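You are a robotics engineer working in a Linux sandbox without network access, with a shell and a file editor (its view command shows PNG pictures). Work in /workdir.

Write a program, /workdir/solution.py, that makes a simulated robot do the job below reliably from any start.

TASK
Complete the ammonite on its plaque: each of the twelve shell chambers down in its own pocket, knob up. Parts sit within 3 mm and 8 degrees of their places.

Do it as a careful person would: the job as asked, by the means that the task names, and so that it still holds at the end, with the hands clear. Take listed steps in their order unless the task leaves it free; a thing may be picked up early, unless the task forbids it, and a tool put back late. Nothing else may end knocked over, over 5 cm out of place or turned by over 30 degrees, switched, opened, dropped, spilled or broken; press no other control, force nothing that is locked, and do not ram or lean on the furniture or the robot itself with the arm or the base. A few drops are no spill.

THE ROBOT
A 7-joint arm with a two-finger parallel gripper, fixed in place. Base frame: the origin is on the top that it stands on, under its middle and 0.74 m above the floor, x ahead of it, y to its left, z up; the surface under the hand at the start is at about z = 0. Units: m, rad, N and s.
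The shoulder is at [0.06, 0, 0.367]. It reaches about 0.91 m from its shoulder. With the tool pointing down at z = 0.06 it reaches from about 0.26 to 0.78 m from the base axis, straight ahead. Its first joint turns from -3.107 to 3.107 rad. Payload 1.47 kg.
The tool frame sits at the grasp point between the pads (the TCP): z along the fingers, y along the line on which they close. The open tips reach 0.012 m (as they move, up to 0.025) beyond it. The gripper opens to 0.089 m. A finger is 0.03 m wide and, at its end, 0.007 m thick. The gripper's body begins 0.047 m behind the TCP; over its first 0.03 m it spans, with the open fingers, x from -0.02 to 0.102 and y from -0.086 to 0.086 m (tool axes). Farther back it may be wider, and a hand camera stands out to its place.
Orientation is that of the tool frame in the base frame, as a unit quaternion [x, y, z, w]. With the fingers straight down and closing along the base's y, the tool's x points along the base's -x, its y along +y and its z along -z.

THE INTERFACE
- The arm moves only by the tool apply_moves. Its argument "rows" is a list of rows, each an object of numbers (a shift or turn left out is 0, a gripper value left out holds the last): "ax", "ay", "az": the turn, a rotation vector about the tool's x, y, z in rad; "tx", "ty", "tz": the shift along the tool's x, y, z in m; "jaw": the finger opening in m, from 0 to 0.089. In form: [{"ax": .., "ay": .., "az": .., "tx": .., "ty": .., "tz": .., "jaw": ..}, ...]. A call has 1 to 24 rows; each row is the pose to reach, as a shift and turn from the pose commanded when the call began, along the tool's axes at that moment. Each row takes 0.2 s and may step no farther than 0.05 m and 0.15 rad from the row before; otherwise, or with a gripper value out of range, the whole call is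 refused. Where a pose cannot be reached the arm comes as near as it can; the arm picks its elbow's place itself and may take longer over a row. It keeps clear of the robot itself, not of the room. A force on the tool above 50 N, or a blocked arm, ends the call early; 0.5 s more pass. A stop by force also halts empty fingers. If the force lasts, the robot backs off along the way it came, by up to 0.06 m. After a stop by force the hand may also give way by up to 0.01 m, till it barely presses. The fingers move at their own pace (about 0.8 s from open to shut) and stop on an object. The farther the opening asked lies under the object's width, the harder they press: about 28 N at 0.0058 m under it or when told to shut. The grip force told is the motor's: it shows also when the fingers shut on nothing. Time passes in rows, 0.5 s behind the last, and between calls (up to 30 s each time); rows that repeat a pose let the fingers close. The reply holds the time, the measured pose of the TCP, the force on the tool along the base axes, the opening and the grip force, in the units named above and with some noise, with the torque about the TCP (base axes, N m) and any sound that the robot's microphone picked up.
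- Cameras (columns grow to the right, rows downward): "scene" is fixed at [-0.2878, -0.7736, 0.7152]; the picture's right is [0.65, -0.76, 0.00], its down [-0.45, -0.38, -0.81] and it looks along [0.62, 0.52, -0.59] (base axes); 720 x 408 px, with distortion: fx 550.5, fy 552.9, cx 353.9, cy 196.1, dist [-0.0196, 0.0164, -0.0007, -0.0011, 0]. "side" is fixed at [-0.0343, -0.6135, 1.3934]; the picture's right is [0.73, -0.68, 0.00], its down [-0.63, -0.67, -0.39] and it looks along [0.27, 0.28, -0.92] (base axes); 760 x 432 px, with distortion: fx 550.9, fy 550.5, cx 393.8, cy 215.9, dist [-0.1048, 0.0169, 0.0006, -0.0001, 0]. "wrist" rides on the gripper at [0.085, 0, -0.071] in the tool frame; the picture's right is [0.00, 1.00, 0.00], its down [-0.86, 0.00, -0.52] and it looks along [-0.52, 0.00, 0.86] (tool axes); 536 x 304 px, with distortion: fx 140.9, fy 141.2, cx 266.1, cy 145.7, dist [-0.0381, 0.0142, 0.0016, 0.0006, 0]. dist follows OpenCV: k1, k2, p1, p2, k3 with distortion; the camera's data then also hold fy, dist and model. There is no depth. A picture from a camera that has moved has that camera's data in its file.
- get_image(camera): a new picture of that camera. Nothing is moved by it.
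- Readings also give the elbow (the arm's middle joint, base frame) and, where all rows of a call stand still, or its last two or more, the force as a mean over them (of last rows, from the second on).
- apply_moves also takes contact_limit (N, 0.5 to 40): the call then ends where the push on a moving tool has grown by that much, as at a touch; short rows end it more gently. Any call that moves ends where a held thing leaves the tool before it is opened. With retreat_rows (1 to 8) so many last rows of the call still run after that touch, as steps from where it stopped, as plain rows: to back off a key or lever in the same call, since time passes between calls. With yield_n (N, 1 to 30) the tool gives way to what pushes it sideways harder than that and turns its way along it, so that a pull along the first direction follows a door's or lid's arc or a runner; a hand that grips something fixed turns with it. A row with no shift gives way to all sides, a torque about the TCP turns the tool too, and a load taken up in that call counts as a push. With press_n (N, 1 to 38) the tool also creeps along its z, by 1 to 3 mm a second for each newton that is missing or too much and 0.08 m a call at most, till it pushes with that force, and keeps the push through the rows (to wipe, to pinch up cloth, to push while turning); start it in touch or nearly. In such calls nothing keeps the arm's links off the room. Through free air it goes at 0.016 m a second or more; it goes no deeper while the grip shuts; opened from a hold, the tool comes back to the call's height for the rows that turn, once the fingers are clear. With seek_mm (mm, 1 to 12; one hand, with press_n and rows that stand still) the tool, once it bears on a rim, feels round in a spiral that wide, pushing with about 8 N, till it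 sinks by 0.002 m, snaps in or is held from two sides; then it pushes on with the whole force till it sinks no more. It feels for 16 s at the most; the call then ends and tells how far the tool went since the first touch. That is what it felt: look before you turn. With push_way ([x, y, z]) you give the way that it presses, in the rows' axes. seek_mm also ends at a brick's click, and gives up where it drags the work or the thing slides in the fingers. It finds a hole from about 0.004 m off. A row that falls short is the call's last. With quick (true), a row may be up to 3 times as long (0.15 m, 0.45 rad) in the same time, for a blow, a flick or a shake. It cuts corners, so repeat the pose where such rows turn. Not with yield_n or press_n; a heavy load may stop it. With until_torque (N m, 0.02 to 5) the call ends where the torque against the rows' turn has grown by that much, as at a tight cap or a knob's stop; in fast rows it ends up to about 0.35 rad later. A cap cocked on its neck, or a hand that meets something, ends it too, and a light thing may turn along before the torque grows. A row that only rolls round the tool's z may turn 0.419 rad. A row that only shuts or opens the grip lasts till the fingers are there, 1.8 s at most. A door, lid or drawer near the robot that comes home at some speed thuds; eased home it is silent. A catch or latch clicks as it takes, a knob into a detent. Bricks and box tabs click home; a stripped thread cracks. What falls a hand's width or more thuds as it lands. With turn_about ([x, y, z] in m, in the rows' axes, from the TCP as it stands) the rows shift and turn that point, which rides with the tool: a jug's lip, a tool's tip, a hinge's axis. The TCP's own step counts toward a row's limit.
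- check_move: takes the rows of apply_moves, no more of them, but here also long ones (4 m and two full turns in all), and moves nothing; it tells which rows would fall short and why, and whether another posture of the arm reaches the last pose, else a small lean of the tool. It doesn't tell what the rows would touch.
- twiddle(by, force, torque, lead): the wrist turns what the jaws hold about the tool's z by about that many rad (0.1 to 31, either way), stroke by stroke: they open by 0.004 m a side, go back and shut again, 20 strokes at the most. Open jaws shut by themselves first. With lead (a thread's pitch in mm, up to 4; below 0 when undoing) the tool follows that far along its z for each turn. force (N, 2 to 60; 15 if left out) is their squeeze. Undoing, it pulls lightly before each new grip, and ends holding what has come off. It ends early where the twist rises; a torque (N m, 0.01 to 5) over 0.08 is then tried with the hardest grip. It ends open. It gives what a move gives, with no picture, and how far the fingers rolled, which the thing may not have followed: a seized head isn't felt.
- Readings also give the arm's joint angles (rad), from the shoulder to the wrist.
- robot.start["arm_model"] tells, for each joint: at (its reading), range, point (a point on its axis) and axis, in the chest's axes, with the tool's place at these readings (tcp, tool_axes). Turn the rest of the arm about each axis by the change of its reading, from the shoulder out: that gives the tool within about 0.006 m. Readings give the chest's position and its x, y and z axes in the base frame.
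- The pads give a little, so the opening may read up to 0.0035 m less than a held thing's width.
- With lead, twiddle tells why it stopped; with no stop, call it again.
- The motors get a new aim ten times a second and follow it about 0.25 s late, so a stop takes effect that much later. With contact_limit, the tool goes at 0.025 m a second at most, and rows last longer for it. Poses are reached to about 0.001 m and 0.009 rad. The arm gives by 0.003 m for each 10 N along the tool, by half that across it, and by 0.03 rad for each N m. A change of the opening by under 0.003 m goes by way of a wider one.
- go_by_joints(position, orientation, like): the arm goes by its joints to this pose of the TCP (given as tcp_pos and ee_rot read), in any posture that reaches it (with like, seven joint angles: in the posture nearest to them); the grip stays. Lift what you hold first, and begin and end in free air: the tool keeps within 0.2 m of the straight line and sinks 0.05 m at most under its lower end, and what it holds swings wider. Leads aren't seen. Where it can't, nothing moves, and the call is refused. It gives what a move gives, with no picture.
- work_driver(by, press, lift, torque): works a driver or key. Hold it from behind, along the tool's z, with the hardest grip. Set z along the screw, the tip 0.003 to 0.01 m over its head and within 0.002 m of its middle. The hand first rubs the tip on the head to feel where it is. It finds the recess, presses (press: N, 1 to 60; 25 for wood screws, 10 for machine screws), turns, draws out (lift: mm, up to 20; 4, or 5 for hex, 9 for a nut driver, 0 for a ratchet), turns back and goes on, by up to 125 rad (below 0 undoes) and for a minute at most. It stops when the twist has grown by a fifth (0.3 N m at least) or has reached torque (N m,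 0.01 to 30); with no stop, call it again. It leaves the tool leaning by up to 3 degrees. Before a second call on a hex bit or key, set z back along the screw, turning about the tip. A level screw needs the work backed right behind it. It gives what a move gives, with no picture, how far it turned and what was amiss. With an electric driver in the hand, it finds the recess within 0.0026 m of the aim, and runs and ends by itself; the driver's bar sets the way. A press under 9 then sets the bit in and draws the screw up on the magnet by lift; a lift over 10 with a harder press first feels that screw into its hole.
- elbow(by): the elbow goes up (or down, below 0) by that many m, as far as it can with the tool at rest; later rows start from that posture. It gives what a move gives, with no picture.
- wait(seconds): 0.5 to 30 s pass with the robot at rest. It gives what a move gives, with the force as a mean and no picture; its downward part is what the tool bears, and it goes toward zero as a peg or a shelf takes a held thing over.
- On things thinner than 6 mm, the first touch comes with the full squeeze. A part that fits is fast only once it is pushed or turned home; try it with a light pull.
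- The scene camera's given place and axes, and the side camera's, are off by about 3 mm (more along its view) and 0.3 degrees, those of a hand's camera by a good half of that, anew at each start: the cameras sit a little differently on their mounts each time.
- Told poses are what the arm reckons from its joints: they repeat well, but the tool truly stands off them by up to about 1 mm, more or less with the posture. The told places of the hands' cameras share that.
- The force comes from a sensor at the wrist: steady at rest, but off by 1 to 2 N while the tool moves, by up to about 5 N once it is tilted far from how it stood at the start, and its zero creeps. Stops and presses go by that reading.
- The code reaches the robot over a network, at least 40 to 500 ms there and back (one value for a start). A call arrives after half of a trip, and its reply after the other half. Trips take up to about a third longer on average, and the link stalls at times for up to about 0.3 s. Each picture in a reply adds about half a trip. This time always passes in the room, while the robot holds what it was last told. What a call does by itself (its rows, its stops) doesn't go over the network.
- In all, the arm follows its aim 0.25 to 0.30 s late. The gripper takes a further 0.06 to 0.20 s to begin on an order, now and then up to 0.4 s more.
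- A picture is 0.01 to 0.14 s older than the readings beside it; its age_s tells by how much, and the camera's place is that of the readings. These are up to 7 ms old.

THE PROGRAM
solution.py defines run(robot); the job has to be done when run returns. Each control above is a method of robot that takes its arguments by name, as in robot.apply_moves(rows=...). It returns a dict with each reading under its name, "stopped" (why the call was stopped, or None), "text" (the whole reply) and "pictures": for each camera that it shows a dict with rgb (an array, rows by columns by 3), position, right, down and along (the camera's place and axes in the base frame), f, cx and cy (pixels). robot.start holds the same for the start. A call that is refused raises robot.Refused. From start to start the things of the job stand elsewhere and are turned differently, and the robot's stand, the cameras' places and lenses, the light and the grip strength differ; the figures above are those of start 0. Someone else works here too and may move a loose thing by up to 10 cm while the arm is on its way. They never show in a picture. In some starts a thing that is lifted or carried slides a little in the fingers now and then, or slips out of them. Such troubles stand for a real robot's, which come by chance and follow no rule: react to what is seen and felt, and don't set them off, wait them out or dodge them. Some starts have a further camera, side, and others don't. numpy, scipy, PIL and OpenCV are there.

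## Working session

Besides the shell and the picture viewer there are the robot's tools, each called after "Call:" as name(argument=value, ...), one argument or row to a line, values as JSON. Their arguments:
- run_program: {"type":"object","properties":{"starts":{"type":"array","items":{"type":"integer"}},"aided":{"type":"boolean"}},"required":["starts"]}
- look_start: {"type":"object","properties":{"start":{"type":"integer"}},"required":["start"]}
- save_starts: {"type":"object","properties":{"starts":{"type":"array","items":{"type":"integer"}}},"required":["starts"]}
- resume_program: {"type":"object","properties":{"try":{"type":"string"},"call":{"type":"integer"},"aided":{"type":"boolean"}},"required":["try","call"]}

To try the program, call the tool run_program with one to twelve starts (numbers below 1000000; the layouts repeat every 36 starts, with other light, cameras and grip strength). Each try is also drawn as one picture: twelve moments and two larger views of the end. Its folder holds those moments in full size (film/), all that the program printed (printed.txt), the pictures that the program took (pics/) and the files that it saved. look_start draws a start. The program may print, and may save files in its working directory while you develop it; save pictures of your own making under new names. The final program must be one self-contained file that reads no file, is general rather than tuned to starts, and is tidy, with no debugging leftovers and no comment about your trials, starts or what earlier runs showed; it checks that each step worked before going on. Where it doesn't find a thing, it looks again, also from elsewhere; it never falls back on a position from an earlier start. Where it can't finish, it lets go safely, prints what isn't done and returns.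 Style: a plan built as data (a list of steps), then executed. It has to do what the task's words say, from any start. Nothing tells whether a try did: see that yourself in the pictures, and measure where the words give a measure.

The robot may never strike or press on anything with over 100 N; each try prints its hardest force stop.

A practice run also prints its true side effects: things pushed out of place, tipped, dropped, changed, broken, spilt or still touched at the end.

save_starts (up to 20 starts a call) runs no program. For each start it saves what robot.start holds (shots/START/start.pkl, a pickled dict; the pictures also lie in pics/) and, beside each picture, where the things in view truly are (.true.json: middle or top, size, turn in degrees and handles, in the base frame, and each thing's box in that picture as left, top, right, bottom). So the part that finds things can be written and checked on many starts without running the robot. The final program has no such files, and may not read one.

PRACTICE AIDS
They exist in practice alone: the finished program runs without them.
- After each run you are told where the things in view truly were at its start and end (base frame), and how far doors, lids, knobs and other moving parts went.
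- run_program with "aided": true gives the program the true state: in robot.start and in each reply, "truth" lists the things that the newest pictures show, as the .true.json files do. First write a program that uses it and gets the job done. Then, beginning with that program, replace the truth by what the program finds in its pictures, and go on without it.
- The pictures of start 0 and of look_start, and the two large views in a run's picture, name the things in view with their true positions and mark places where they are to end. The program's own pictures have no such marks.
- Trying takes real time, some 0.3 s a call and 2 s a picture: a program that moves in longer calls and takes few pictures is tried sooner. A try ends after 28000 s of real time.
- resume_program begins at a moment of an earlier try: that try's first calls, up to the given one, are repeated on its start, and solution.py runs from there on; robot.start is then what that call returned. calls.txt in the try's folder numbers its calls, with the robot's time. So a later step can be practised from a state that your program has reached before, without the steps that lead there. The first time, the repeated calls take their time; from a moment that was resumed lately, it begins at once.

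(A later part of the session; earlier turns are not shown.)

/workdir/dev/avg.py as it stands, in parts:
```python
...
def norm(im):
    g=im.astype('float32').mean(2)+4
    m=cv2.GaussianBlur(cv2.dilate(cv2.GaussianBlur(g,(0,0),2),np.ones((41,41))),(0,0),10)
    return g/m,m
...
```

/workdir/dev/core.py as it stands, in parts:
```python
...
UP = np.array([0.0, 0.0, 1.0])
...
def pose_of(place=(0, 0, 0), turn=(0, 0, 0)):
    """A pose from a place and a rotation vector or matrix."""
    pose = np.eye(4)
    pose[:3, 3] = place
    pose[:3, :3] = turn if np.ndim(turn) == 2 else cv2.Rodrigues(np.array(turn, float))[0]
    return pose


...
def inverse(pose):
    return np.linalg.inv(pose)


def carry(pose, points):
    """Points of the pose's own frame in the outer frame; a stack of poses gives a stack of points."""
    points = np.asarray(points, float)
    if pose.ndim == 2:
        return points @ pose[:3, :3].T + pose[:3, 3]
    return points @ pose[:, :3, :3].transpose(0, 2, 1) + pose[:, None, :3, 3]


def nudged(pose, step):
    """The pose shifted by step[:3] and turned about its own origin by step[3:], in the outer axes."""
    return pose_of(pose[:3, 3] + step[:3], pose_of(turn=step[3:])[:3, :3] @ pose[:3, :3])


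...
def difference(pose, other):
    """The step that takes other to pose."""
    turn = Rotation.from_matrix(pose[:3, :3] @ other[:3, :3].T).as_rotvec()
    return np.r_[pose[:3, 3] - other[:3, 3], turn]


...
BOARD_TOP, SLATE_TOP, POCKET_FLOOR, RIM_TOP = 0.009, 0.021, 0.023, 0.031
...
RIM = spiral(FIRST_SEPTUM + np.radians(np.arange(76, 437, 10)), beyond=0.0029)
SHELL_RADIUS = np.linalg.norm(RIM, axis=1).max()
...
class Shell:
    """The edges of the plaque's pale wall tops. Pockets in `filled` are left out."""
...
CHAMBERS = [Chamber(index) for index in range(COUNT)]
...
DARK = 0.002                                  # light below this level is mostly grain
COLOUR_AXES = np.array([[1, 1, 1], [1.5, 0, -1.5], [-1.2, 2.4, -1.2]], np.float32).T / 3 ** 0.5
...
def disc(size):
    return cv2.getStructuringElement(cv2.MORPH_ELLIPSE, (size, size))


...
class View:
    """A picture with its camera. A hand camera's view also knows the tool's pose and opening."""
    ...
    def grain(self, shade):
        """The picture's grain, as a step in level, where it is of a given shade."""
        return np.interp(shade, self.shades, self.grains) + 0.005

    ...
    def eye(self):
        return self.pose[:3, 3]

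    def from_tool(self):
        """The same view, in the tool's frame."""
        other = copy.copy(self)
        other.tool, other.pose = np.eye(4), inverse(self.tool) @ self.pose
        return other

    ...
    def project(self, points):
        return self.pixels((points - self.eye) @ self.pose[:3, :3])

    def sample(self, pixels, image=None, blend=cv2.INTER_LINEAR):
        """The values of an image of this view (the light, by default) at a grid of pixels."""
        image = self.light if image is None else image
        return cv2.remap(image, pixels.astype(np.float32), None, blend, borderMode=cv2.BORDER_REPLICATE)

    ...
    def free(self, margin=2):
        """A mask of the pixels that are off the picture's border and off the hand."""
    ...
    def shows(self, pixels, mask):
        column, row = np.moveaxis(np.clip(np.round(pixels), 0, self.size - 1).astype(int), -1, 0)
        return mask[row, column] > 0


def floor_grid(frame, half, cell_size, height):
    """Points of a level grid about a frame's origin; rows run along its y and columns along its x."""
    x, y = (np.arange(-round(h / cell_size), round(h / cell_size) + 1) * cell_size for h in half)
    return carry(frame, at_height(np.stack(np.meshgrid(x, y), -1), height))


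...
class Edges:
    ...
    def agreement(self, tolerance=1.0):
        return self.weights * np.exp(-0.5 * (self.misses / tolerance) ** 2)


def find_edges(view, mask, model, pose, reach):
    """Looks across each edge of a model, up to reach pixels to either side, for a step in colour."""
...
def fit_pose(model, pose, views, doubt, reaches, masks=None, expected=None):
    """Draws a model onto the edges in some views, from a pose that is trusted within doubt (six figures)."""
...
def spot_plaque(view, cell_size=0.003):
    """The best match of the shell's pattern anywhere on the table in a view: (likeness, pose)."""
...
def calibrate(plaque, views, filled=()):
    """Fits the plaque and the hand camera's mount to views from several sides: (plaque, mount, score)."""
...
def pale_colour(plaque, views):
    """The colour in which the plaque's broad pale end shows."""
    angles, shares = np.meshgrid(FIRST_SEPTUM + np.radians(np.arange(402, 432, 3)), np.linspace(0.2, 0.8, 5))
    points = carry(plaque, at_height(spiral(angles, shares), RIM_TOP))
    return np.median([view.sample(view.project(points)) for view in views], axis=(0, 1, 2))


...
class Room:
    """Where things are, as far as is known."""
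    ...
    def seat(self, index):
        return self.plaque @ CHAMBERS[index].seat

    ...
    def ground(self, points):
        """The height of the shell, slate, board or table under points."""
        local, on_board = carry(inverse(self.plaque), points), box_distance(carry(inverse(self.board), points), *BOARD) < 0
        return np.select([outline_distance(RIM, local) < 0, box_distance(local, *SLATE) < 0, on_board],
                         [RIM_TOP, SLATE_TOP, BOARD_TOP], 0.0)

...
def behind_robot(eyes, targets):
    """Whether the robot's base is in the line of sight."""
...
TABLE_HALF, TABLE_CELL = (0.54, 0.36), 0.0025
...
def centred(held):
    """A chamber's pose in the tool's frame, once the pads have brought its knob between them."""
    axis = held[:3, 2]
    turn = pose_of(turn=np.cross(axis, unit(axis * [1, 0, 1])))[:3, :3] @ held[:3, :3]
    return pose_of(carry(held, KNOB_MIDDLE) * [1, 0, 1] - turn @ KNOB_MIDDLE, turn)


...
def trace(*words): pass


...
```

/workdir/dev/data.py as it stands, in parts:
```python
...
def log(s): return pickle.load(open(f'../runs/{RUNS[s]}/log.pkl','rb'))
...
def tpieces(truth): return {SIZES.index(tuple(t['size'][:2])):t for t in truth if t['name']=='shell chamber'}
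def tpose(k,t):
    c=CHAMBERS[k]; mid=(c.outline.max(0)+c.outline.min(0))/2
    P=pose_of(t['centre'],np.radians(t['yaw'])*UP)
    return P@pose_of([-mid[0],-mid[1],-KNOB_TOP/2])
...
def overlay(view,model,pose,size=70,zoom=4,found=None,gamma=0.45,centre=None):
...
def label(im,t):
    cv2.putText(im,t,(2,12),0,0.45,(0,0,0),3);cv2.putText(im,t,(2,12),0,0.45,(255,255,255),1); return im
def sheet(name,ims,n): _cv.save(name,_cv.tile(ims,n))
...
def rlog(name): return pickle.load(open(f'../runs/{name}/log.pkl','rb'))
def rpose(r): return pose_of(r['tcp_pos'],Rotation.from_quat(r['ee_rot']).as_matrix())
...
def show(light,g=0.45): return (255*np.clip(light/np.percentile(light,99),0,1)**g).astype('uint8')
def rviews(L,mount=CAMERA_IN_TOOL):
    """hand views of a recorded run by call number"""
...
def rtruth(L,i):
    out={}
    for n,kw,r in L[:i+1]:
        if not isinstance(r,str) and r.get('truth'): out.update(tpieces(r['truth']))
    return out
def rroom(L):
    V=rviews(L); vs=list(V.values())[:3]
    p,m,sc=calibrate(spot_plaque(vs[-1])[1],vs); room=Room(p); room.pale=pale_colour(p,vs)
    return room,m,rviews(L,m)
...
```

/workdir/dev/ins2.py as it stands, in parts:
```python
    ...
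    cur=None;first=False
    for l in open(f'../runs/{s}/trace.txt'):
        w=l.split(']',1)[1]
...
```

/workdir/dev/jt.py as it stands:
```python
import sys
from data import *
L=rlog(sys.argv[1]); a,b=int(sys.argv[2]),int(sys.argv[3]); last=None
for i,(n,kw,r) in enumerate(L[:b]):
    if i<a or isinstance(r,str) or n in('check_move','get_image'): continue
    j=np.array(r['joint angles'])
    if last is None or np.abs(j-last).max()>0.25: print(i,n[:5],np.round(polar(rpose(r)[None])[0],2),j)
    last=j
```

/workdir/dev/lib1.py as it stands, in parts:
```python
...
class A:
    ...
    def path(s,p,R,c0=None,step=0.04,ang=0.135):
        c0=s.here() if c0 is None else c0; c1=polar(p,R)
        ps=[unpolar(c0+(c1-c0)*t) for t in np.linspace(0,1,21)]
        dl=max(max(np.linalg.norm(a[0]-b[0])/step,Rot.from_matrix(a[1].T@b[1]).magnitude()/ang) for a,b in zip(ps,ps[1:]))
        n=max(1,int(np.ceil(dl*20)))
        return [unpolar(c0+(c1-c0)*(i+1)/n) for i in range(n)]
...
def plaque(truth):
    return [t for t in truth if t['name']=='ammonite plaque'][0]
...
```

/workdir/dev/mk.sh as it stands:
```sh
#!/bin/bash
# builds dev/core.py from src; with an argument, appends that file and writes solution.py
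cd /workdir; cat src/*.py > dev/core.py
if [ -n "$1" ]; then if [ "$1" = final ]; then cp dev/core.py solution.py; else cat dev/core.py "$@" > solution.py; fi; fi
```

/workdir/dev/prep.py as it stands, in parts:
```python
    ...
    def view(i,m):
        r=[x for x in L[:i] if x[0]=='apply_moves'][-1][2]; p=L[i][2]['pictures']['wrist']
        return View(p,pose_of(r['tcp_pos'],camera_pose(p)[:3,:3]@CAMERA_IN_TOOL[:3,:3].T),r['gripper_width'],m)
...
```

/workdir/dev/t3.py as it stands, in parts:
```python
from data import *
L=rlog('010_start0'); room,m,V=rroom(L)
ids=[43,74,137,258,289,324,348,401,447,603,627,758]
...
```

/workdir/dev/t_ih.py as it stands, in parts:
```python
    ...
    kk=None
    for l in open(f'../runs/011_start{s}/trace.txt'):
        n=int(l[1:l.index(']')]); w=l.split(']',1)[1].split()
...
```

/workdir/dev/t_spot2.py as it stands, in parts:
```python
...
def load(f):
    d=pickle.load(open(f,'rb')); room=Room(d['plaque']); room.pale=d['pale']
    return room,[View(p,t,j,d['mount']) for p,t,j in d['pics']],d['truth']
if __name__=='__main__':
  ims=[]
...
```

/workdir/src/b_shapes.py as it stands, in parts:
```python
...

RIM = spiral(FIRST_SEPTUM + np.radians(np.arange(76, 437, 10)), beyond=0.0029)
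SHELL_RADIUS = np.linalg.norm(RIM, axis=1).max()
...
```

```bash
cd /workdir/dev; python jt.py 011_start61 186 346 | sed 's/  */ /g' | awk '{ if ($0 ~ /go_by/ || NR%2==0) print}' | head -40; for s in 39 40 43 44 46 54 55 59 61 64; do python - $s <<'E'
import sys
from data import *
L=rlog('011_start'+sys.argv[1]); J=np.array([r['joint angles'] for n,kw,r in L if not isinstance(r,str) and 'joint angles' in r and n!='check_move'])
print(sys.argv[1],len(J),'j6<0: %d'%(J[:,5]<0).sum(),'|j3|>0.8: %d'%(np.abs(J[:,2])>0.8).sum(),'|j5|>0.9 %d'%(np.abs(J[:,4])>0.9).sum(), 'checks',sum(n=='check_move' for n,_,_ in L),'gbj',sum(n=='go_by_joints' for n,_,_ in L))
E
done
```

```text
193 apply [ 0.49 -0.6 0.1 0.01 0. 3.92] [-0.58 0.46 -0.02 2.18 0.03 0.51 -0.8 ]
219 apply [ 0.48 -0.63 0.11 -0. 0. 3.05] [-0.64 0.42 0.01 2.19 -0.01 0.53 0.09]
225 apply [ 0.48 -0.63 0.11 -0. 0. 1.48] [-0.35 0.44 -0.28 2.19 0.22 0.55 1.5 ]
232 apply [ 0.43 -1.23 0.08 0. 0. 0.67] [-0.76 0.42 -0.43 2.37 0.43 0.42 2.15]
242 apply [ 0.49 -0.56 0.1 -0. -0. 1.78] [-0.74 0.48 0.17 2.15 -0.16 0.52 1.48]
256 apply [ 0.76 -0.6 0.1 -0.28 -0.45 2.6 ] [-0.54 1.08 -0.04 1.19 -0.56 0.5 1.05]
259 apply [ 0.42 -1.25 0.05 -0.03 -0.53 3.09] [-0.45 0.89 -0.87 2.65 -0.6 -0.85 0.94]
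265 go_by [ 0.36 -1.24 0.08 0.01 -0. 3.04] [-0.71 0.65 -0.73 2.15 -2.36 -0.62 2.48]
278 apply [ 0.42 -1.28 0.09 0. 0. 5.29] [-1.01 0.74 -0.4 1.8 -2.72 -0.69 0.62]
291 go_by [ 0.47 -0.54 0.09 0. 0. 2.99] [-0.18 0.89 -0.59 1.58 -2.53 -0.86 2.82]
312 apply [ 0.45 -1.21 0.1 -0.01 0. 4.08] [-0.76 0.88 -0.7 1.68 -2.44 -0.86 1.64]
314 go_by [ 0.45 -1.21 0.11 -0. 0. 4.08] [-0.92 0.78 -0.46 1.65 -2.71 -0.82 1.85]
326 apply [ 0.47 -1.22 0.08 0. 0. 5.18] [-0.98 0.87 -0.4 1.57 -2.71 -0.8 0.77]
340 apply [ 0.45 -0.5 0.1 0. 0.01 2.24] [ 0.3 1.47 -1.44 1.8 -1.64 -1.43 3.06]
39 582 j6<0: 14 |j3|>0.8: 28 |j5|>0.9 25 checks 259 gbj 81
40 808 j6<0: 241 |j3|>0.8: 214 |j5|>0.9 220 checks 325 gbj 173
43 224 j6<0: 6 |j3|>0.8: 0 |j5|>0.9 0 checks 84 gbj 29
44 170 j6<0: 6 |j3|>0.8: 4 |j5|>0.9 5 checks 68 gbj 22
46 1262 j6<0: 43 |j3|>0.8: 43 |j5|>0.9 36 checks 674 gbj 148
54 481 j6<0: 4 |j3|>0.8: 1 |j5|>0.9 0 checks 224 gbj 41
55 449 j6<0: 9 |j3|>0.8: 40 |j5|>0.9 18 checks 184 gbj 63
59 529 j6<0: 4 |j3|>0.8: 4 |j5|>0.9 8 checks 262 gbj 87
61 447 j6<0: 325 |j3|>0.8: 86 |j5|>0.9 327 checks 297 gbj 189
64 806 j6<0: 17 |j3|>0.8: 10 |j5|>0.9 3 checks 440 gbj 112
```

```bash
cd /workdir/dev; cat > conv.py <<'E'
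from data import *
import glob,os
for d in sorted(glob.glob('../runs/00[67]_*')):
    s=int(d.split('start')[1]); L=rlog(os.path.basename(d)); o=pickle.load(open(d+'/out.pkl','rb'))
    V=rviews(L); vs=list(V.values())[:3]
    p,m,sc=calibrate(spot_plaque(vs[0])[1],vs); V=rviews(L,m)
    T={}
    for i,*_ in o['survey']: T.update(tpieces(L[i][2]['truth']))
    pk=lambda i:(L[i][2]['pictures']['wrist'],V[i].tool,V[i].jaw)
    pickle.dump(dict(plaque=p,pale=pale_colour(p,vs),mount=m,pics=[pk(i) for i,*_ in o['survey']],truth=T,cal=[pk(i) for i in list(V)[:3]]),open('sets/surv_007_start%d.pkl'%s,'wb'))
    print(s,len(T),sc)
E
OMP_NUM_THREADS=1 python conv.py
cat > t_spot3.py <<'E'
import sys,glob
from data import *
from t_spot2 import load
K=float(sys.argv[1]); SG=float(sys.argv[2]); CH=float(sys.argv[3])
def cornerness(view):
    level=cv2.GaussianBlur(np.log(view.light+2*DARK),(0,0),0.6)@COLOUR_AXES
    shade=level[...,0]
    dy,dx=np.gradient((level-cv2.GaussianBlur(level,(0,0),3))*np.float32([1,CH,CH]),axis=(0,1))
    xx,yy,xy=(dx*dx).sum(-1),(dy*dy).sum(-1),(dx*dy).sum(-1)
    w=view.free(4)/(xx+yy+(K*view.grain(shade))**2)
    xx,yy,xy=(cv2.GaussianBlur(np.float32(a*w),(0,0),SG) for a in (xx,yy,xy))
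    return np.float32(xx+yy-np.hypot(xx-yy,2*xy))
def sal(views,room):
    grid=floor_grid(room.board,TABLE_HALF,TABLE_CELL,0)
    grid[...,2]=cv2.GaussianBlur(room.ground(grid),(0,0),4)+0.012
    tot=np.zeros(grid.shape[:2]);W=tot.copy()
    for v in views:
        px=v.project(grid)
        seen=v.shows(px,v.free(7))&(carry(inverse(room.board),grid)[...,1]<0.35)
        seen&=cv2.resize(np.uint8(behind_robot(v.eye,grid[::3,::3])),seen.shape[::-1])==0
        seen&=np.linalg.norm((grid-room.plaque[:3,3])[...,:2],axis=-1)>SHELL_RADIUS+0.015
        w=seen*(v.eye[2]/np.linalg.norm(grid-v.eye,axis=-1))**4
        tot+=w*v.sample(px,cornerness(v));W+=w
    f=cv2.GaussianBlur(np.float32(tot/(W+0.03)),(0,0),2)
    return grid,f
ims=[];worst=[]
for f in sorted(glob.glob('sets/surv_*')):
    room,views,truth=load(f); grid,s=sal(views,room)
    s=cv2.morphologyEx(s,cv2.MORPH_TOPHAT,disc(41))
    peaks=(s==cv2.dilate(s,disc(23)))&(s>0.02); P=grid[peaks][np.argsort(-s[peaks])]; val=-np.sort(-s[peaks])
    C={k:np.array(t['centre']) for k,t in truth.items()}; o='';got={}
    for n,(p,v) in enumerate(zip(P,val)):
        k=min(C,key=lambda k:np.linalg.norm(C[k][:2]-p[:2])); e=np.linalg.norm(C[k][:2]-p[:2])
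        if e<0.015+0.7*CHAMBERS[k].radius: got.setdefault(k,(n,v,e))
    last=max(got.values()); 
    print(f[10:-4],'miss',set(C)-set(got),'last rank',last[0],'%.2f'%last[1],'maxerr %.0f'%(1000*max(g[2] for g in got.values())),end=' | '); worst.append(last[0])
    b=np.repeat(np.uint8(np.clip(s/0.25,0,1)*255)[...,None],3,2)
    for k,t in truth.items():
        p=carry(inverse(room.board),t['centre'])[:2]/TABLE_CELL+np.array(grid.shape[1::-1])/2
        cv2.circle(b,tuple(p.astype(int).tolist()),14,(255,0,0) if k%4==1 else (0,255,0),1)
    ims.append(label(b,f[10:-4]))
print('\n',np.mean(worst))
sheet('sp.png',[ims[i] for i in (0,1,2,10,11,14,15,17,18)],3)
E
OMP_NUM_THREADS=1 python t_spot3.py 4 3 1
```

```text
4 12 0.9598197968216822
10 12 0.9574634507114735
19 12 0.9657767683585762
23 12 0.9571862195558553
25 12 0.9630474486823453
28 12 0.9663937470786012
3 12 0.9619696730187346
31 12 0.9412517512990654
7 12 0.9662092909626718
8 12 0.9578538317471018
007_start10 miss set() last rank 11 0.33 maxerr 39 | 007_start19 miss set() last rank 15 0.35 maxerr 41 | 007_start23 miss set() last rank 11 0.34 maxerr 13 | 007_start25 miss set() last rank 13 0.31 maxerr 40 | 007_start28 miss set() last rank 12 0.35 maxerr 13 | 007_start3 miss set() last rank 17 0.20 maxerr 41 | 007_start31 miss set() last rank 15 0.26 maxerr 23 | 007_start4 miss set() last rank 12 0.24 maxerr 13 | 007_start7 miss set() last rank 12 0.26 maxerr 24 | 007_start8 miss set() last rank 25 0.12 maxerr 28 | 011_start39 miss set() last rank 11 0.33 maxerr 44 | 011_start40 miss set() last rank 14 0.30 maxerr 9 | 011_start43 miss set() last rank 11 0.39 maxerr 24 | 011_start44 miss set() last rank 12 0.26 maxerr 31 | 011_start46 miss set() last rank 13 0.25 maxerr 39 | 011_start54 miss set() last rank 15 0.30 maxerr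 26 | 011_start55 miss set() last rank 12 0.36 maxerr 24 | 011_start59 miss set() last rank 16 0.19 maxerr 24 | 011_start61 miss set() last rank 14 0.23 maxerr 15 | 011_start64 miss set() last rank 12 0.38 maxerr 14 | 
 13.65
```

View /workdir/view/sp.png

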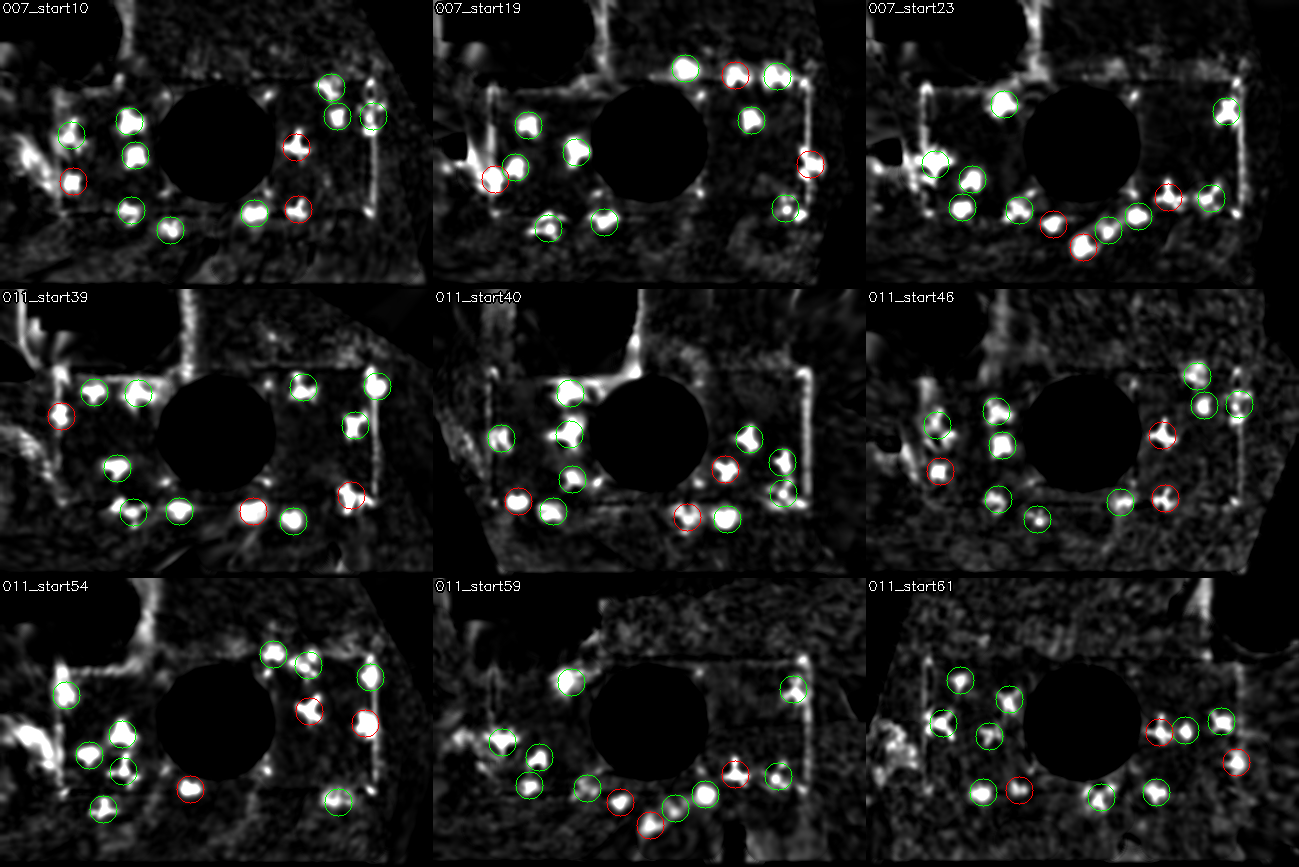

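```bash
cd /workdir/dev; cat > mkdrop.py <<'E'
import sys,re
from data import *
# after each slip (or given call): the following hand views until the next grip, with the true state
def seated_at(L,i,plaque):
    return {k for k,t in rtruth(L,i).items() if np.linalg.norm(tpose(k,t)[:3,3]-(plaque@CHAMBERS[k].seat)[:3,3])<0.003 and t['tilt']<3}
for s,extra in (('39',[150]),('40',[]),('46',[]),('59',[]),('61',[]),('64',[]),('54',[160])):
    L=rlog('011_start'+s); room,m,V=rroom(L); ev=[]
    for l in open(f'../runs/011_start{s}/trace.txt'):
        n=int(l[1:l.index(']')]); w=l.split(']',1)[1].split()
        if w and w[0] in('GRIP','SLIPPED'): ev.append((n,w[0],w[1]))
    for j,(n,kind,_) in list(enumerate(ev))+[(None,(n,'SLIPPED',0)) for n in extra]:
        if kind!='SLIPPED': continue
        end=min([e[0] for e in ev if e[0]>n and e[1]=='GRIP']+[n+70])
        ids=[i for i in V if n<i<=end]
        k=int(ev[j-1][2]) if j is not None else None
        tr=rtruth(L,ids[-1])
        pickle.dump(dict(plaque=room.plaque,pale=room.pale,mount=m,k=k,pics=[(L[i][2]['pictures']['wrist'],V[i].tool,V[i].jaw) for i in ids],truth=tr,seated=seated_at(L,ids[-1],room.plaque),slip=rpose(L[n][2]) if k is not None else None),open(f'sets/drop_{s}_{n}.pkl','wb'))
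        print(s,n,k,len(ids),[int(V[i].eye[2]*1000) for i in ids],tr.get(k,{}).get('centre'),tr.get(k,{}).get('tilt'))
    del L,V
E
OMP_NUM_THREADS=1 python mkdrop.py
```

```text
39 562 4 10 [166, 166, 165, 167, 165, 238, 238, 239, 166, 166] [0.322, -0.136, 0.041] 16
39 150 None 15 [239, 238, 238, 165, 166, 165, 167, 166, 238, 239, 217, 177, 239, 238, 237] None None
40 307 5 13 [161, 162, 161, 161, 161, 238, 238, 239, 166, 158, 165, 160, 143] [0.301, -0.325, 0.018] 119
46 404 1 10 [161, 160, 238, 238, 238, 165, 165, 166, 165, 165] [0.381, 0.006, 0.024] 0
46 1222 4 10 [165, 165, 166, 165, 165, 238, 238, 239, 165, 166] [0.306, -0.273, 0.046] 0
46 2074 3 19 [161, 160, 162, 161, 238, 238, 238, 165, 166, 165, 165, 166, 165, 166, 167, 154, 156, 154, 155] [0.395, -0.028, 0.024] 0
46 2401 3 20 [166, 165, 166, 165, 165, 239, 238, 238, 160, 160, 161, 165, 165, 166, 166, 165, 165, 167, 165, 165] [0.393, -0.025, 0.024] 0
59 656 10 11 [160, 160, 161, 238, 237, 237, 165, 165, 165, 165, 165] [0.417, -0.401, 0.031] 19
59 702 10 12 [154, 154, 238, 238, 237, 154, 153, 165, 164, 165, 165, 164] [0.417, -0.401, 0.031] 19
61 138 0 14 [167, 166, 167, 167, 167, 239, 240, 240, 157, 156, 157, 157, 163, 162] [0.382, -0.368, 0.034] 119
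61 312 3 2 [156, 156] [0.249, -0.444, 0.024] 0
64 322 4 10 [166, 165, 165, 166, 165, 238, 238, 239, 154, 154] [0.19, 0.268, 0.025] 90
64 950 9 16 [154, 155, 238, 238, 238, 165, 166, 165, 165, 166, 166, 165, 166, 166, 161, 161] [0.237, 0.396, 0.038] 0
54 160 None 8 [233, 235, 235, 161, 162, 162, 162, 162] None None
```

```bash
cd /workdir/dev; cat > t_sh.py <<'E'
import sys,glob
from data import *
def load(f):
    d=pickle.load(open(f,'rb')); room=Room(d['plaque']); room.pale=d['pale']; room.seated=set(d['seated'])
    return room,[View(p,t,j,d['mount']) for p,t,j in d['pics']],d
def known_edges(view,room):
    out=[]
    for model,pose in [(Shell(room.seated),room.plaque)]+[(CHAMBERS[i],room.seat(i)) for i in room.seated]:
        out.append(find_edges(view,view.free(),model,pose,2))
    return out
def explained(view,E):
    mask=np.zeros(view.light.shape[:2],np.uint8)
    for e in E:
        if not len(e.points): continue
        for px in view.project(e.points[e.agreement(1.2)>0.35]): cv2.circle(mask,tuple(np.round(px*8).astype(int).tolist()),20,1,-1,shift=3)
    return mask
def cornerness(view,mask,K=4,SG=3):
    level=cv2.GaussianBlur(np.log(view.light+2*DARK),(0,0),0.6)@COLOUR_AXES
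    dy,dx=np.gradient(level-cv2.GaussianBlur(level,(0,0),3),axis=(0,1))
    xx,yy,xy=(dx*dx).sum(-1),(dy*dy).sum(-1),(dx*dy).sum(-1)
    w=view.free(4)*(1-mask)/(xx+yy+(K*view.grain(level[...,0]))**2)
    xx,yy,xy=(cv2.GaussianBlur(np.float32(a*w),(0,0),SG) for a in (xx,yy,xy))
    return np.float32(xx+yy-np.hypot(xx-yy,2*xy))
if __name__=='__main__':
  ims=[]
  for f in ('39_562','46_1222','61_138','64_950','39_150'):
    room,views,d=load(f'sets/drop_{f}.pkl'); views=[v for v in views if v.eye[2]>0.2][-3:]
    grid=floor_grid(room.plaque,(0.17,0.17),0.00125,0.036)
    C=[];M=[];N=[]
    for v in views:
        E=known_edges(v,room); mask=explained(v,E); px=v.project(grid)
        C.append(v.sample(px,cornerness(v,mask)))
        miss=np.zeros(grid.shape[:2],np.float32);cnt=miss.copy()
        for e in E:
            if not len(e.points): continue
            c=np.round(carry(inverse(room.plaque),e.points)[:,:2]/0.00125).astype(int)+136
            np.add.at(miss,(c[:,1],c[:,0]),1-e.agreement(1.2)); np.add.at(cnt,(c[:,1],c[:,0]),1)
        M.append(cv2.GaussianBlur(miss,(0,0),6)/(cv2.GaussianBlur(cnt,(0,0),6)+0.005))
    g=lambda a:np.repeat(np.uint8(np.clip(a,0,1)*255)[...,None],3,2)
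    a=show(v.sample(px)); b=a.copy(); b[v.sample(px,mask)>0]=(0,255,0)
    row=[a,b,g(np.mean(C,0)/0.4),g(np.min(M,0)/0.8)]
    if d['k'] is not None:
        p=carry(inverse(room.plaque),d['truth'][d['k']]['centre'])[:2]/0.00125+136
        for im in row: cv2.circle(im,tuple(p.astype(int).tolist()),26,(255,0,0),1)
    ims+=row
  sheet('sh.png',ims,4)
E
OMP_NUM_THREADS=1 python t_sh.py
```

```text
(no output)
```

View /workdir/view/sh.png

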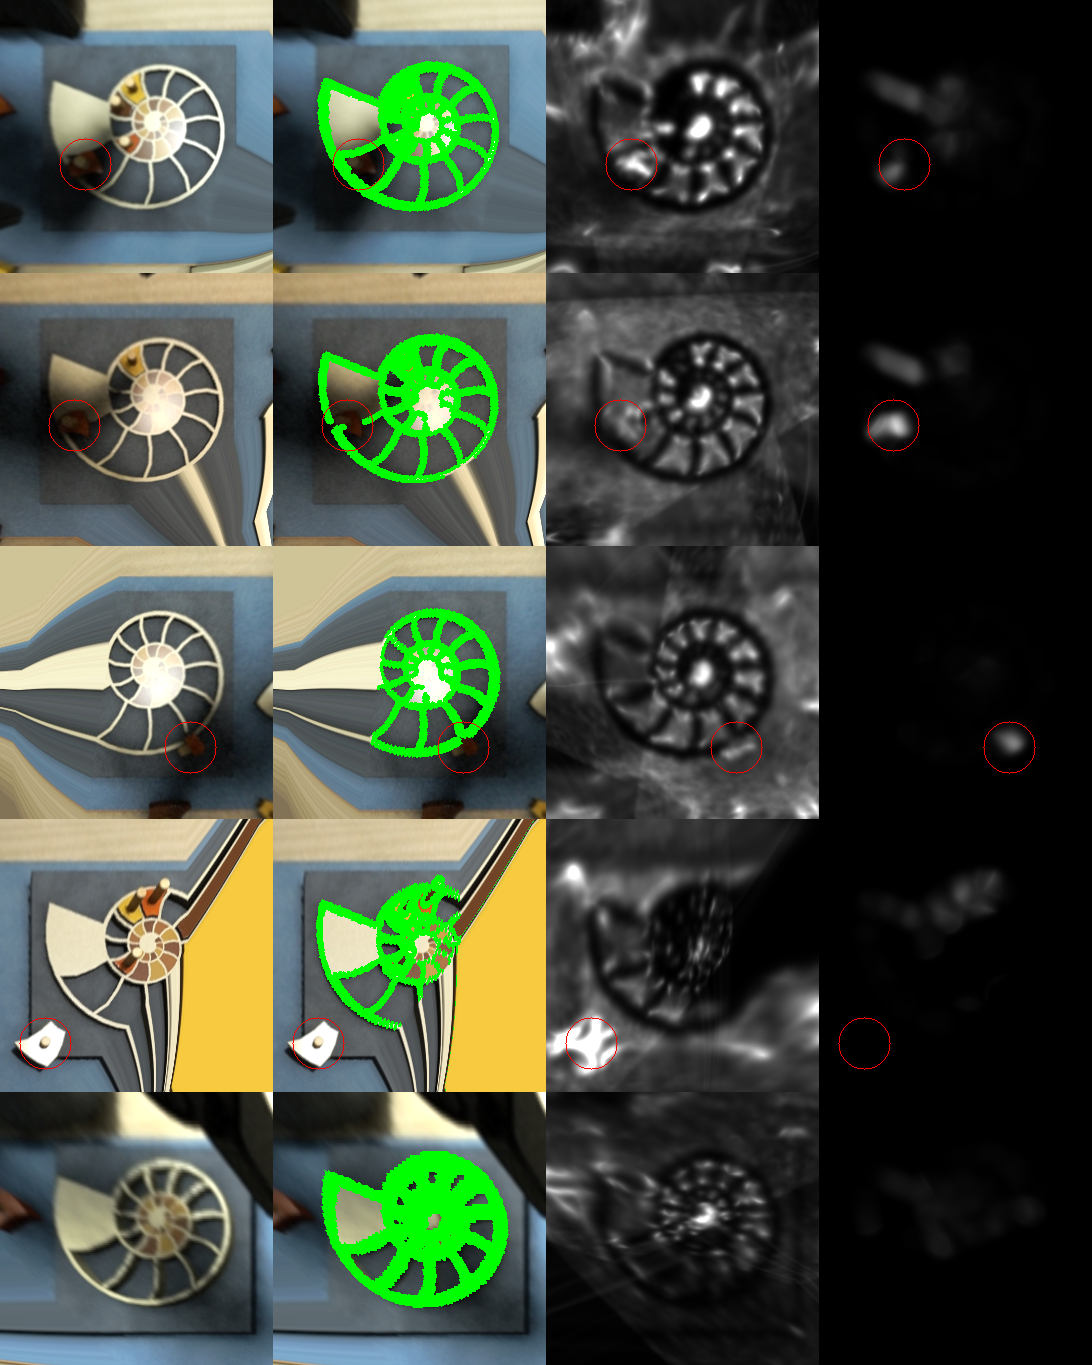

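```bash
cd /workdir/dev; cat > t_end.py <<'E'
from data import *
from t_spot2 import load
import glob
# residuals of the shell model's edges, by point, over the calibration views
R=[]
for f in sorted(glob.glob('sets/surv_011*')):
    d=pickle.load(open(f,'rb')); sh=Shell()
    for p,t,j in d['cal']:
        v=View(p,t,j,d['mount']); e=find_edges(v,v.free(),sh,d['plaque'],4)
        loc=carry(inverse(d['plaque']),e.points); idx=np.linalg.norm(loc[:,None]-sh.points,axis=2).argmin(1)
        r=np.full(len(sh.points),np.nan); r[idx]=np.where(e.weights>0.5,e.misses/np.linalg.norm(e.slopes[:,:2],axis=1)*1000,np.nan); R.append(r)
R=np.array(R); m=np.nanmedian(R,0)
for i in np.flatnonzero(np.abs(m)>0.6): print(i,sh.points[i,:2]*1000,'%.2f'%m[i],end=' | ')
print(RIM[-3:]*1000,RIM[:2]*1000)
E
OMP_NUM_THREADS=1 python t_end.py 2>/dev/null
```

```text
121 [-104.84  -68.84] 1.85 | 122 [-100.28  -66.99] 1.95 | 123 [-95.73 -65.14] 1.90 | 124 [-91.18 -63.3 ] 1.97 | 125 [-86.62 -61.45] 1.98 | 126 [-82.07 -59.6 ] 2.08 | 127 [-77.52 -57.75] 2.14 | 128 [-72.97 -55.91] 2.17 | 129 [-68.41 -54.06] 2.22 | 130 [-63.86 -52.21] 2.28 | 131 [-59.31 -50.37] 2.28 | 132 [-54.75 -48.52] 2.30 | 133 [-50.2  -46.67] 2.31 | 134 [-45.65 -44.82] 2.36 | 135 [-41.09 -42.98] 2.43 | [[-111.36  -22.68]
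 [-111.32  -46.15]
 [-107.11  -69.76]] [[-38.82 -42.05]
 [-34.87 -52.76]]
```

```bash
cd /workdir; sed -i 's/^RIM = spiral(FIRST_SEPTUM + np.radians(np.arange(76, 437, 10)), beyond=0.0029)/RIM = spiral(FIRST_SEPTUM + np.radians(np.linspace(73.9, 435.2, 37)), beyond=0.0029)/' src/b_shapes.py; dev/mk.sh; cd dev; OMP_NUM_THREADS=1 python t_end.py 2>/dev/null | cut -c1-300
cat > t_spot4.py <<'E'
import sys,glob
from data import *
from t_spot2 import load
def cornerness(view,K=4,SG=3):
    level=cv2.GaussianBlur(np.log(view.light+2*DARK),(0,0),0.6)@COLOUR_AXES
    dy,dx=np.gradient(level-cv2.GaussianBlur(level,(0,0),3),axis=(0,1))
    xx,yy,xy=(dx*dx).sum(-1),(dy*dy).sum(-1),(dx*dy).sum(-1)
    w=view.free(4)/(xx+yy+(K*view.grain(level[...,0]))**2)
    xx,yy,xy=(cv2.GaussianBlur(np.float32(a*w),(0,0),SG) for a in (xx,yy,xy))
    return np.float32(xx+yy-np.hypot(xx-yy,2*xy))
def maps(views,room):
    grid=floor_grid(room.board,TABLE_HALF,TABLE_CELL,0)
    grid[...,2]=cv2.GaussianBlur(room.ground(grid),(0,0),4)+0.012
    A=np.zeros(grid.shape[:2]);W=A.copy();B=A.copy()
    for v in views:
        px=v.project(grid)
        seen=v.shows(px,v.free(7))&(carry(inverse(room.board),grid)[...,1]<0.35)
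        seen&=cv2.resize(np.uint8(behind_robot(v.eye,grid[::3,::3])),seen.shape[::-1])==0
        seen&=np.linalg.norm((grid-room.plaque[:3,3])[...,:2],axis=-1)>SHELL_RADIUS+0.008
        w=seen*(v.eye[2]/np.linalg.norm(grid-v.eye,axis=-1))**4
        light=cv2.GaussianBlur(v.sample(px),(0,0),1)/room.pale*room.pale[1]
        warm=np.log(light[...,0]+DARK/4)-np.log(light[...,1]+DARK/4)*0.6-np.log(light[...,2]+DARK/4)*0.4
        top=cv2.morphologyEx(cv2.morphologyEx(np.float32(warm),cv2.MORPH_TOPHAT,np.ones((33,33))),cv2.MORPH_OPEN,disc(5))
        A+=w*v.sample(px,cornerness(v));W+=w;B+=w*np.clip(top-0.2,0,0.6)
    return grid,np.float32(A/(W+0.03)),np.float32(B/(W+0.03))
if __name__=='__main__':
  D=[]
  for f in sorted(glob.glob('sets/surv_*')):
    room,views,truth=load(f); D.append((f,room,truth,*maps(views,room)))
  for wb,sg in ((0,2),(0.3,2),(0.3,4),(0.6,3),(0.6,4),(1,4)):
    ims=[];worst=[];errs=[];vals=[]
    for f,room,truth,grid,A,B in D:
        s=cv2.morphologyEx(cv2.GaussianBlur(A+wb*B,(0,0),sg),cv2.MORPH_TOPHAT,disc(41))
        peaks=(s==cv2.dilate(s,disc(23)))&(s>0.02); P=grid[peaks][np.argsort(-s[peaks])]; val=-np.sort(-s[peaks])
        for _ in range(3):
            for place in P[:30]:
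                pull = s ** 2 * (np.linalg.norm(grid - place, axis=-1) < 0.03)
                place[:] = np.tensordot(pull, grid, 2) / pull.sum()
        C={k:np.array(t['centre']) for k,t in truth.items()}; got={}; false=0
        for n,(p,v) in enumerate(zip(P,val)):
            k=min(C,key=lambda k:np.linalg.norm(C[k][:2]-p[:2])); e=np.linalg.norm(C[k][:2]-p[:2])
            if e<0.015+0.7*CHAMBERS[k].radius: got.setdefault(k,(false,v,e))
            else: false+=1
        worst.append(max(got.values())[0] if len(got)==12 else 99); errs+=[g[2] for g in got.values()]; vals.append(min(g[1] for g in got.values()))
        b=np.repeat(np.uint8(np.clip(s/0.4,0,1)*255)[...,None],3,2)
        for k,t in truth.items():
            p=carry(inverse(room.board),t['centre'])[:2]/TABLE_CELL+np.array(grid.shape[1::-1])/2
            cv2.circle(b,tuple(p.astype(int).tolist()),14,(255,0,0) if k%4==1 else (0,255,0),1)
        ims.append(label(b,f[10:-4]))
    print(wb,sg,worst,np.percentile(errs,[50,90,100])*1000,'min val %.2f'%min(vals))
    if (wb,sg)==(0.6,4): sheet('sp.png',[ims[i] for i in (5,9,10,14,17,18)],3)
E
OMP_NUM_THREADS=1 python t_spot4.py
```

```text
0 [-38.51 -42.46] -3.94 | 122 [-105.33  -66.95] 3.89 | 123 [-100.78  -65.07] 3.91 | 124 [-96.24 -63.2 ] 3.90 | 125 [-91.69 -61.32] 3.96 | 126 [-87.14 -59.45] 4.03 | 127 [-82.6  -57.57] 4.11 | 128 [-78.05 -55.7 ] 4.10 | 129 [-73.5  -53.82] 4.27 | 130 [-68.95 -51.95] 4.38 | 131 [-64.41 -50.07] 4.44 | 
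 [-111.48  -44.18]
 [-107.6   -67.89]] [[-39.4  -39.76]
 [-35.84 -50.59]]
0 2 [0, 1, 0, 1, 1, 4, 1, 1, 1, 13, 0, 3, 0, 1, 0, 3, 1, 4, 2, 1] [ 4.9  13.5  38.05] min val 0.12
0.3 2 [0, 0, 0, 0, 1, 1, 2, 0, 1, 12, 0, 1, 0, 1, 0, 2, 0, 0, 0, 1] [ 4.04  9.78 17.51] min val 0.12
0.3 4 [1, 0, 0, 1, 9, 0, 1, 0, 1, 99, 0, 1, 0, 1, 0, 1, 1, 0, 2, 1] [ 4.03  9.22 15.24] min val 0.16
0.6 3 [0, 1, 1, 0, 5, 1, 5, 0, 4, 7, 0, 2, 0, 4, 0, 2, 1, 1, 1, 2] [ 3.92  9.1  16.48] min val 0.11
0.6 4 [1, 1, 1, 1, 9, 1, 5, 1, 5, 7, 0, 2, 0, 5, 1, 1, 1, 1, 1, 3] [ 3.91  8.9  15.71] min val 0.09
1 4 [2, 2, 3, 1, 9, 1, 4, 1, 5, 4, 2, 2, 2, 4, 2, 2, 3, 2, 1, 3] [ 3.94  8.44 16.49] min val 0.10
```

```bash
cd /workdir; sed -i 's/np.linspace(73.9, 435.2, 37)/np.linspace(78.1, 436.8, 37)/' src/b_shapes.py; dev/mk.sh; cd dev; OMP_NUM_THREADS=1 python t_end.py 2>/dev/null | cut -c1-300
cat > t_spot5.py <<'E'
from t_spot4 import *
ims=[]
for n in ('007_start8','011_start40'):
    room,views,truth=load(f'sets/surv_{n}.pkl'); grid,A,B=maps(views,room)
    s=cv2.morphologyEx(cv2.GaussianBlur(A+0.3*B,(0,0),2.5),cv2.MORPH_TOPHAT,disc(41))
    W=[v.shows(v.project(grid),v.free(7))*(v.eye[2]/np.linalg.norm(grid-v.eye,axis=-1))**8*~behind_robot(v.eye,grid) for v in views]
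    col=sum(v.sample(v.project(grid))*w[...,None] for v,w in zip(views,W))/(sum(W)[...,None]+1e-9)
    b=np.repeat(np.uint8(np.clip(s/0.4,0,1)*255)[...,None],3,2)
    for k,t in truth.items():
        p=carry(inverse(room.board),t['centre'])[:2]/TABLE_CELL+np.array(grid.shape[1::-1])/2
        cv2.circle(b,tuple(p.astype(int).tolist()),14,(255,0,0) if k%4==1 else (0,255,0),1)
    ims+=[show(col),b]
sheet('sp.png',ims,2)
E
OMP_NUM_THREADS=1 python t_spot5.py
```

```text
[[-111.52  -24.7 ]
 [-111.13  -48.13]
 [-106.59  -71.64]] [[-38.15 -44.34]
 [-33.81 -54.9 ]]
```

View /workdir/view/sp.png

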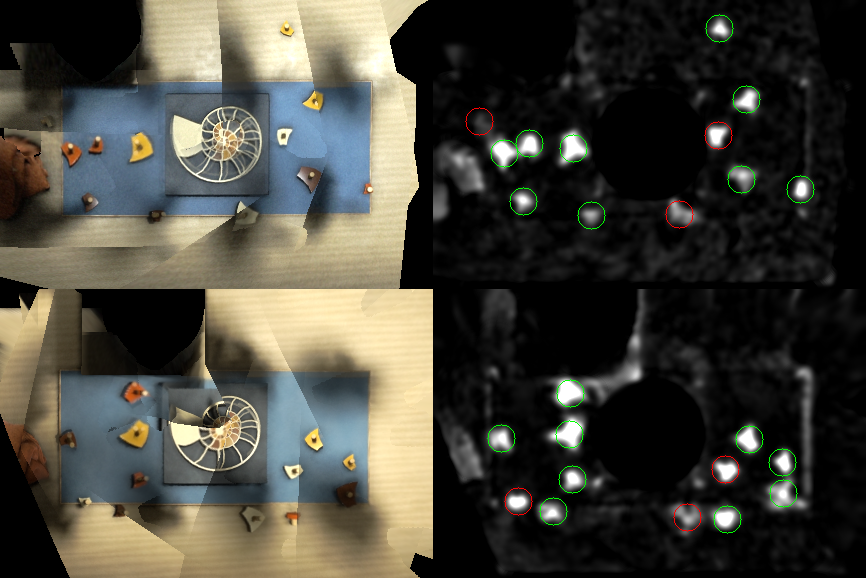

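```bash
cd /workdir/dev; cat > mkhold.py <<'E'
import sys,re
from data import *
out=[]
for s in ['011_start%d'%n for n in (39,40,43,44,46,54,55,59,61,64)]+['010_start0']:
    L=rlog(s); room,m,V=rroom(L); cur=None
    pk=lambda i:(L[i][2]['pictures']['wrist'],V[i].tool,V[i].jaw)
    for l in open(f'../runs/{s}/trace.txt'):
        n=int(l[1:l.index(']')]); w=l.split(']',1)[1].split()
        if not w: continue
        if w[0]=='GRIP': cur=dict(s=s,k=int(w[1]),slant=w[3],mount=m,pale=room.pale,plaque=room.plaque,probes=[])
        if w[0]=='before': cur.update(hover=pk(n),t0=rtruth(L,n).get(cur['k']),n=n)
        if w[0]=='gripped': cur.update(grip=rpose(L[n][2]))
        if w[:2]==['in','hand'] and 'over' not in cur: cur.update(over=pk(n),t1=rtruth(L,n).get(cur['k'])); out.append(cur)
    del L,V
pickle.dump(out,open('sets/hold.pkl','wb')); print(len(out))
E
OMP_NUM_THREADS=1 python mkhold.py
cat > t_hold.py <<'E'
from data import *
H=pickle.load(open('sets/hold.pkl','rb')); rng=np.random.default_rng(0)
for name,reaches in (('6',(4,3,2,2,1.5,1.5)),('10',(4,3,3,2,2,2,1.5,1.5,1.5,1.5)),('2',(4,3,3,2,2,2,2,2)),('3',(4,3,3,3,3,3))):
  E=[]
  for h in H:
    k=h['k']; t=h['t0']
    if t['tilt']>1 or t['centre'][2]>0.026: continue
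    v=View(*h['hover'],h['mount']); P=tpose(k,t); P[2,3]=BOARD_TOP if P[2,3]>0.005 else 0
    Q=nudged(P,np.r_[rng.normal(0,0.0006,2),0,0,0,rng.normal(0,0.03)])
    f=fit_pose(CHAMBERS[k],Q,[v],[0.003,0.003,0.0002,0.003,0.003,0.15],reaches)
    E.append([k,f.score,difference(f.pose,P)[5]*1000]); h['fit'+name]=f.pose
  E=np.array(E); print(name,len(E),[ '%.1f/%.1f/%.0f'%(E[m,2].mean(),E[m,2].std(),np.abs(E[m,2]).max()) for m in (E[:,0]<4,(E[:,0]>=4)&(E[:,0]<8),E[:,0]>=8)])
R=[]
for h in H:
    if 'fit10' not in h: continue
    k=h['k']; c=CHAMBERS[k]; held=centred(inverse(h['grip'])@h['fit10']); v=View(*h['over'],h['mount']); views=[v.from_tool()]
    true=inverse(v.tool)@tpose(k,h['t1']); d=difference(true,inverse(h['grip'])@tpose(k,h['t0']))*1000
    firm=fit_pose(c,held,views,[0.0003]*3+[0.003,0.003,0.01],(2,1.5,1.5))
    slid=max((fit_pose(c,pose_of([0,0,z])@held@pose_of(turn=spin*UP),views,[0.0003,0.0003,0.0015,0.003,0.01,0.06],(3,2,2,1.5,1.5)) for z in (0.003,0.006,0.009) for spin in (-0.08,0,0.08)),key=lambda f:f.score)
    e=difference(slid.pose,held)*1000; R.append([k,d[2],d[5],firm.score,slid.score,e[2],e[5]])
R=np.array(R); print(R[(R[:,1]>1.7)|((R[:,4]>R[:,3]+0.05)&(R[:,5]>1.2))]); m=R[:,1]<1.7; print(R[m].mean(0),R[m].std(0))
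E
OMP_NUM_THREADS=1 python t_hold.py
```

```text
Traceback (most recent call last):
  File "/workdir/dev/mkhold.py", line 11, in <module>
    if w[0]=='before': cur.update(hover=pk(n),t0=rtruth(L,n).get(cur['k']),n=n)
                       ^^^^^^^^^^
AttributeError: 'NoneType' object has no attribute 'update'
Traceback (most recent call last):
  File "/workdir/dev/t_hold.py", line 2, in <module>
    H=pickle.load(open('sets/hold.pkl','rb')); rng=np.random.default_rng(0)
                  ~~~~^^^^^^^^^^^^^^^^^^^^^^
FileNotFoundError: [Errno 2] No such file or directory: 'sets/hold.pkl'
```

```bash
cd /workdir/dev; sed -i "s/+\['010_start0'\]//" mkhold.py; OMP_NUM_THREADS=1 python mkhold.py && OMP_NUM_THREADS=1 python t_hold.py
```

```text
130
6 129 ['0.3/20.1/59', '-2.5/21.4/67', '-0.9/7.2/14']
10 129 ['-5.0/19.7/51', '-3.7/24.0/68', '-1.0/8.4/22']
2 129 ['-2.6/19.8/51', '-1.9/20.0/71', '-1.4/8.1/19']
3 129 ['-6.1/18.0/46', '-2.7/20.3/66', '-1.1/8.7/20']
[[    6.       3.08   -62.79     0.27     0.48     2.88   -48.59]
 [    1.      51.77 -3096.22     0.01     0.29     5.8     79.86]
 [    1.     -61.63  1422.54     0.1      0.25     9.52    87.46]
 [    1.     273.07  2392.57     0.       0.       3.      77.2 ]
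 [    1.     124.53 -1000.42     0.04     0.28     4.24    44.32]
 [    8.       0.82    84.2      0.53     0.73     1.68    97.54]
 [    0.      60.79 -2504.61     0.       0.       3.      80.  ]
 [    2.       3.12   -46.51     0.45     0.77     2.9    -68.95]
 [    9.       6.57    15.43     0.61     0.91     6.4     13.04]
 [   11.       2.04   -84.       0.56     0.78     1.52   -74.22]
 [    1.       3.67   -17.43     0.73     0.83     2.85    16.22]
 [    9.       5.39    15.6      0.72     0.91     5.54    18.09]]
[ 5.53 -0.07 12.01  0.76  0.66  1.52  1.12] [  3.26   5.68 131.1    0.15   0.15   1.61  46.34]
```

```bash
cd /workdir/dev; cat > t_hold2.py <<'E'
from data import *
H=pickle.load(open('sets/hold.pkl','rb')); rng=np.random.default_rng(0); E=[];ims=[]
for h in H:
    k=h['k']; t=h['t0']
    if t['tilt']>1 or t['centre'][2]>0.026 or k==1 and h['s'][-2:] in('39','64'): continue
    v=View(*h['hover'],h['mount']); P=tpose(k,t); P[2,3]=BOARD_TOP if P[2,3]>0.005 else 0
    f=fit_pose(CHAMBERS[k],P,[v],[0.003,0.003,0.0002,0.003,0.003,0.15],(3,3,2,2,2,1.5,1.5,1.5))
    e=difference(f.pose,P)[5]*1000; E.append([k,f.score,e,np.sqrt(f.spread[5,5])*1000])
    ims.append((-abs(e)*CHAMBERS[k].radius,label(overlay(v,CHAMBERS[k],f.pose,size=60,zoom=5),'%s k%d e%.0f s%.2f'%(h['s'][-2:],k,e,f.score))))
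E=np.array(E)
for k in range(12): m=E[:,0]==k; print(k,'%.0f'%(CHAMBERS[k].radius*1000),m.sum(),'mean %.0f sd %.0f pred %.0f'%(E[m,2].mean(),E[m,2].std(),E[m,3].mean()),np.round(E[m,2]).astype(int)[:16])
ims.sort(key=lambda a:a[0]); sheet('ih.png',[a[1] for a in ims[:8]],4)
E
OMP_NUM_THREADS=1 python t_hold2.py
```

```text
0 18 10 mean -8 sd 18 pred 27 [-20   4   7 -33  26   0 -40 -12 -10  -3]
1 19 7 mean -6 sd 9 pred 12 [ -8  -9   4   7 -19  -6 -13]
2 21 11 mean 3 sd 16 pred 12 [ 21 -35   0  10   5 -13   1  -1  14   5  28]
3 23 12 mean -6 sd 14 pred 9 [  7   8 -26 -35   2   3 -14   6  11  -4 -13 -12]
4 25 9 mean -4 sd 13 pred 8 [ -1 -22 -17 -14 -12   9  19  -4   5]
5 27 8 mean -1 sd 9 pred 6 [  0 -16   1  12   2   8  -4 -13]
6 29 18 mean -9 sd 31 pred 7 [  9  26 -15 -66 -58 -50 -33  44   6 -43   5 -40  12  21 -16  11]
7 32 10 mean -1 sd 9 pred 6 [ -1  -5  10 -14  -7   1   9  -6 -10  15]
8 35 11 mean -2 sd 8 pred 6 [ 14  -1  -1 -15 -13   7   1  -6  -7  -6  -1]
9 37 11 mean 1 sd 7 pred 4 [  1 -13   8   3   2  11   3 -12   1   0   6]
10 41 9 mean -3 sd 10 pred 5 [ -8 -22  -4  -3  -8   7  15   2  -9]
11 44 9 mean 0 sd 8 pred 4 [ -5 -13   8  -6  -6   1   8  14   2]
```

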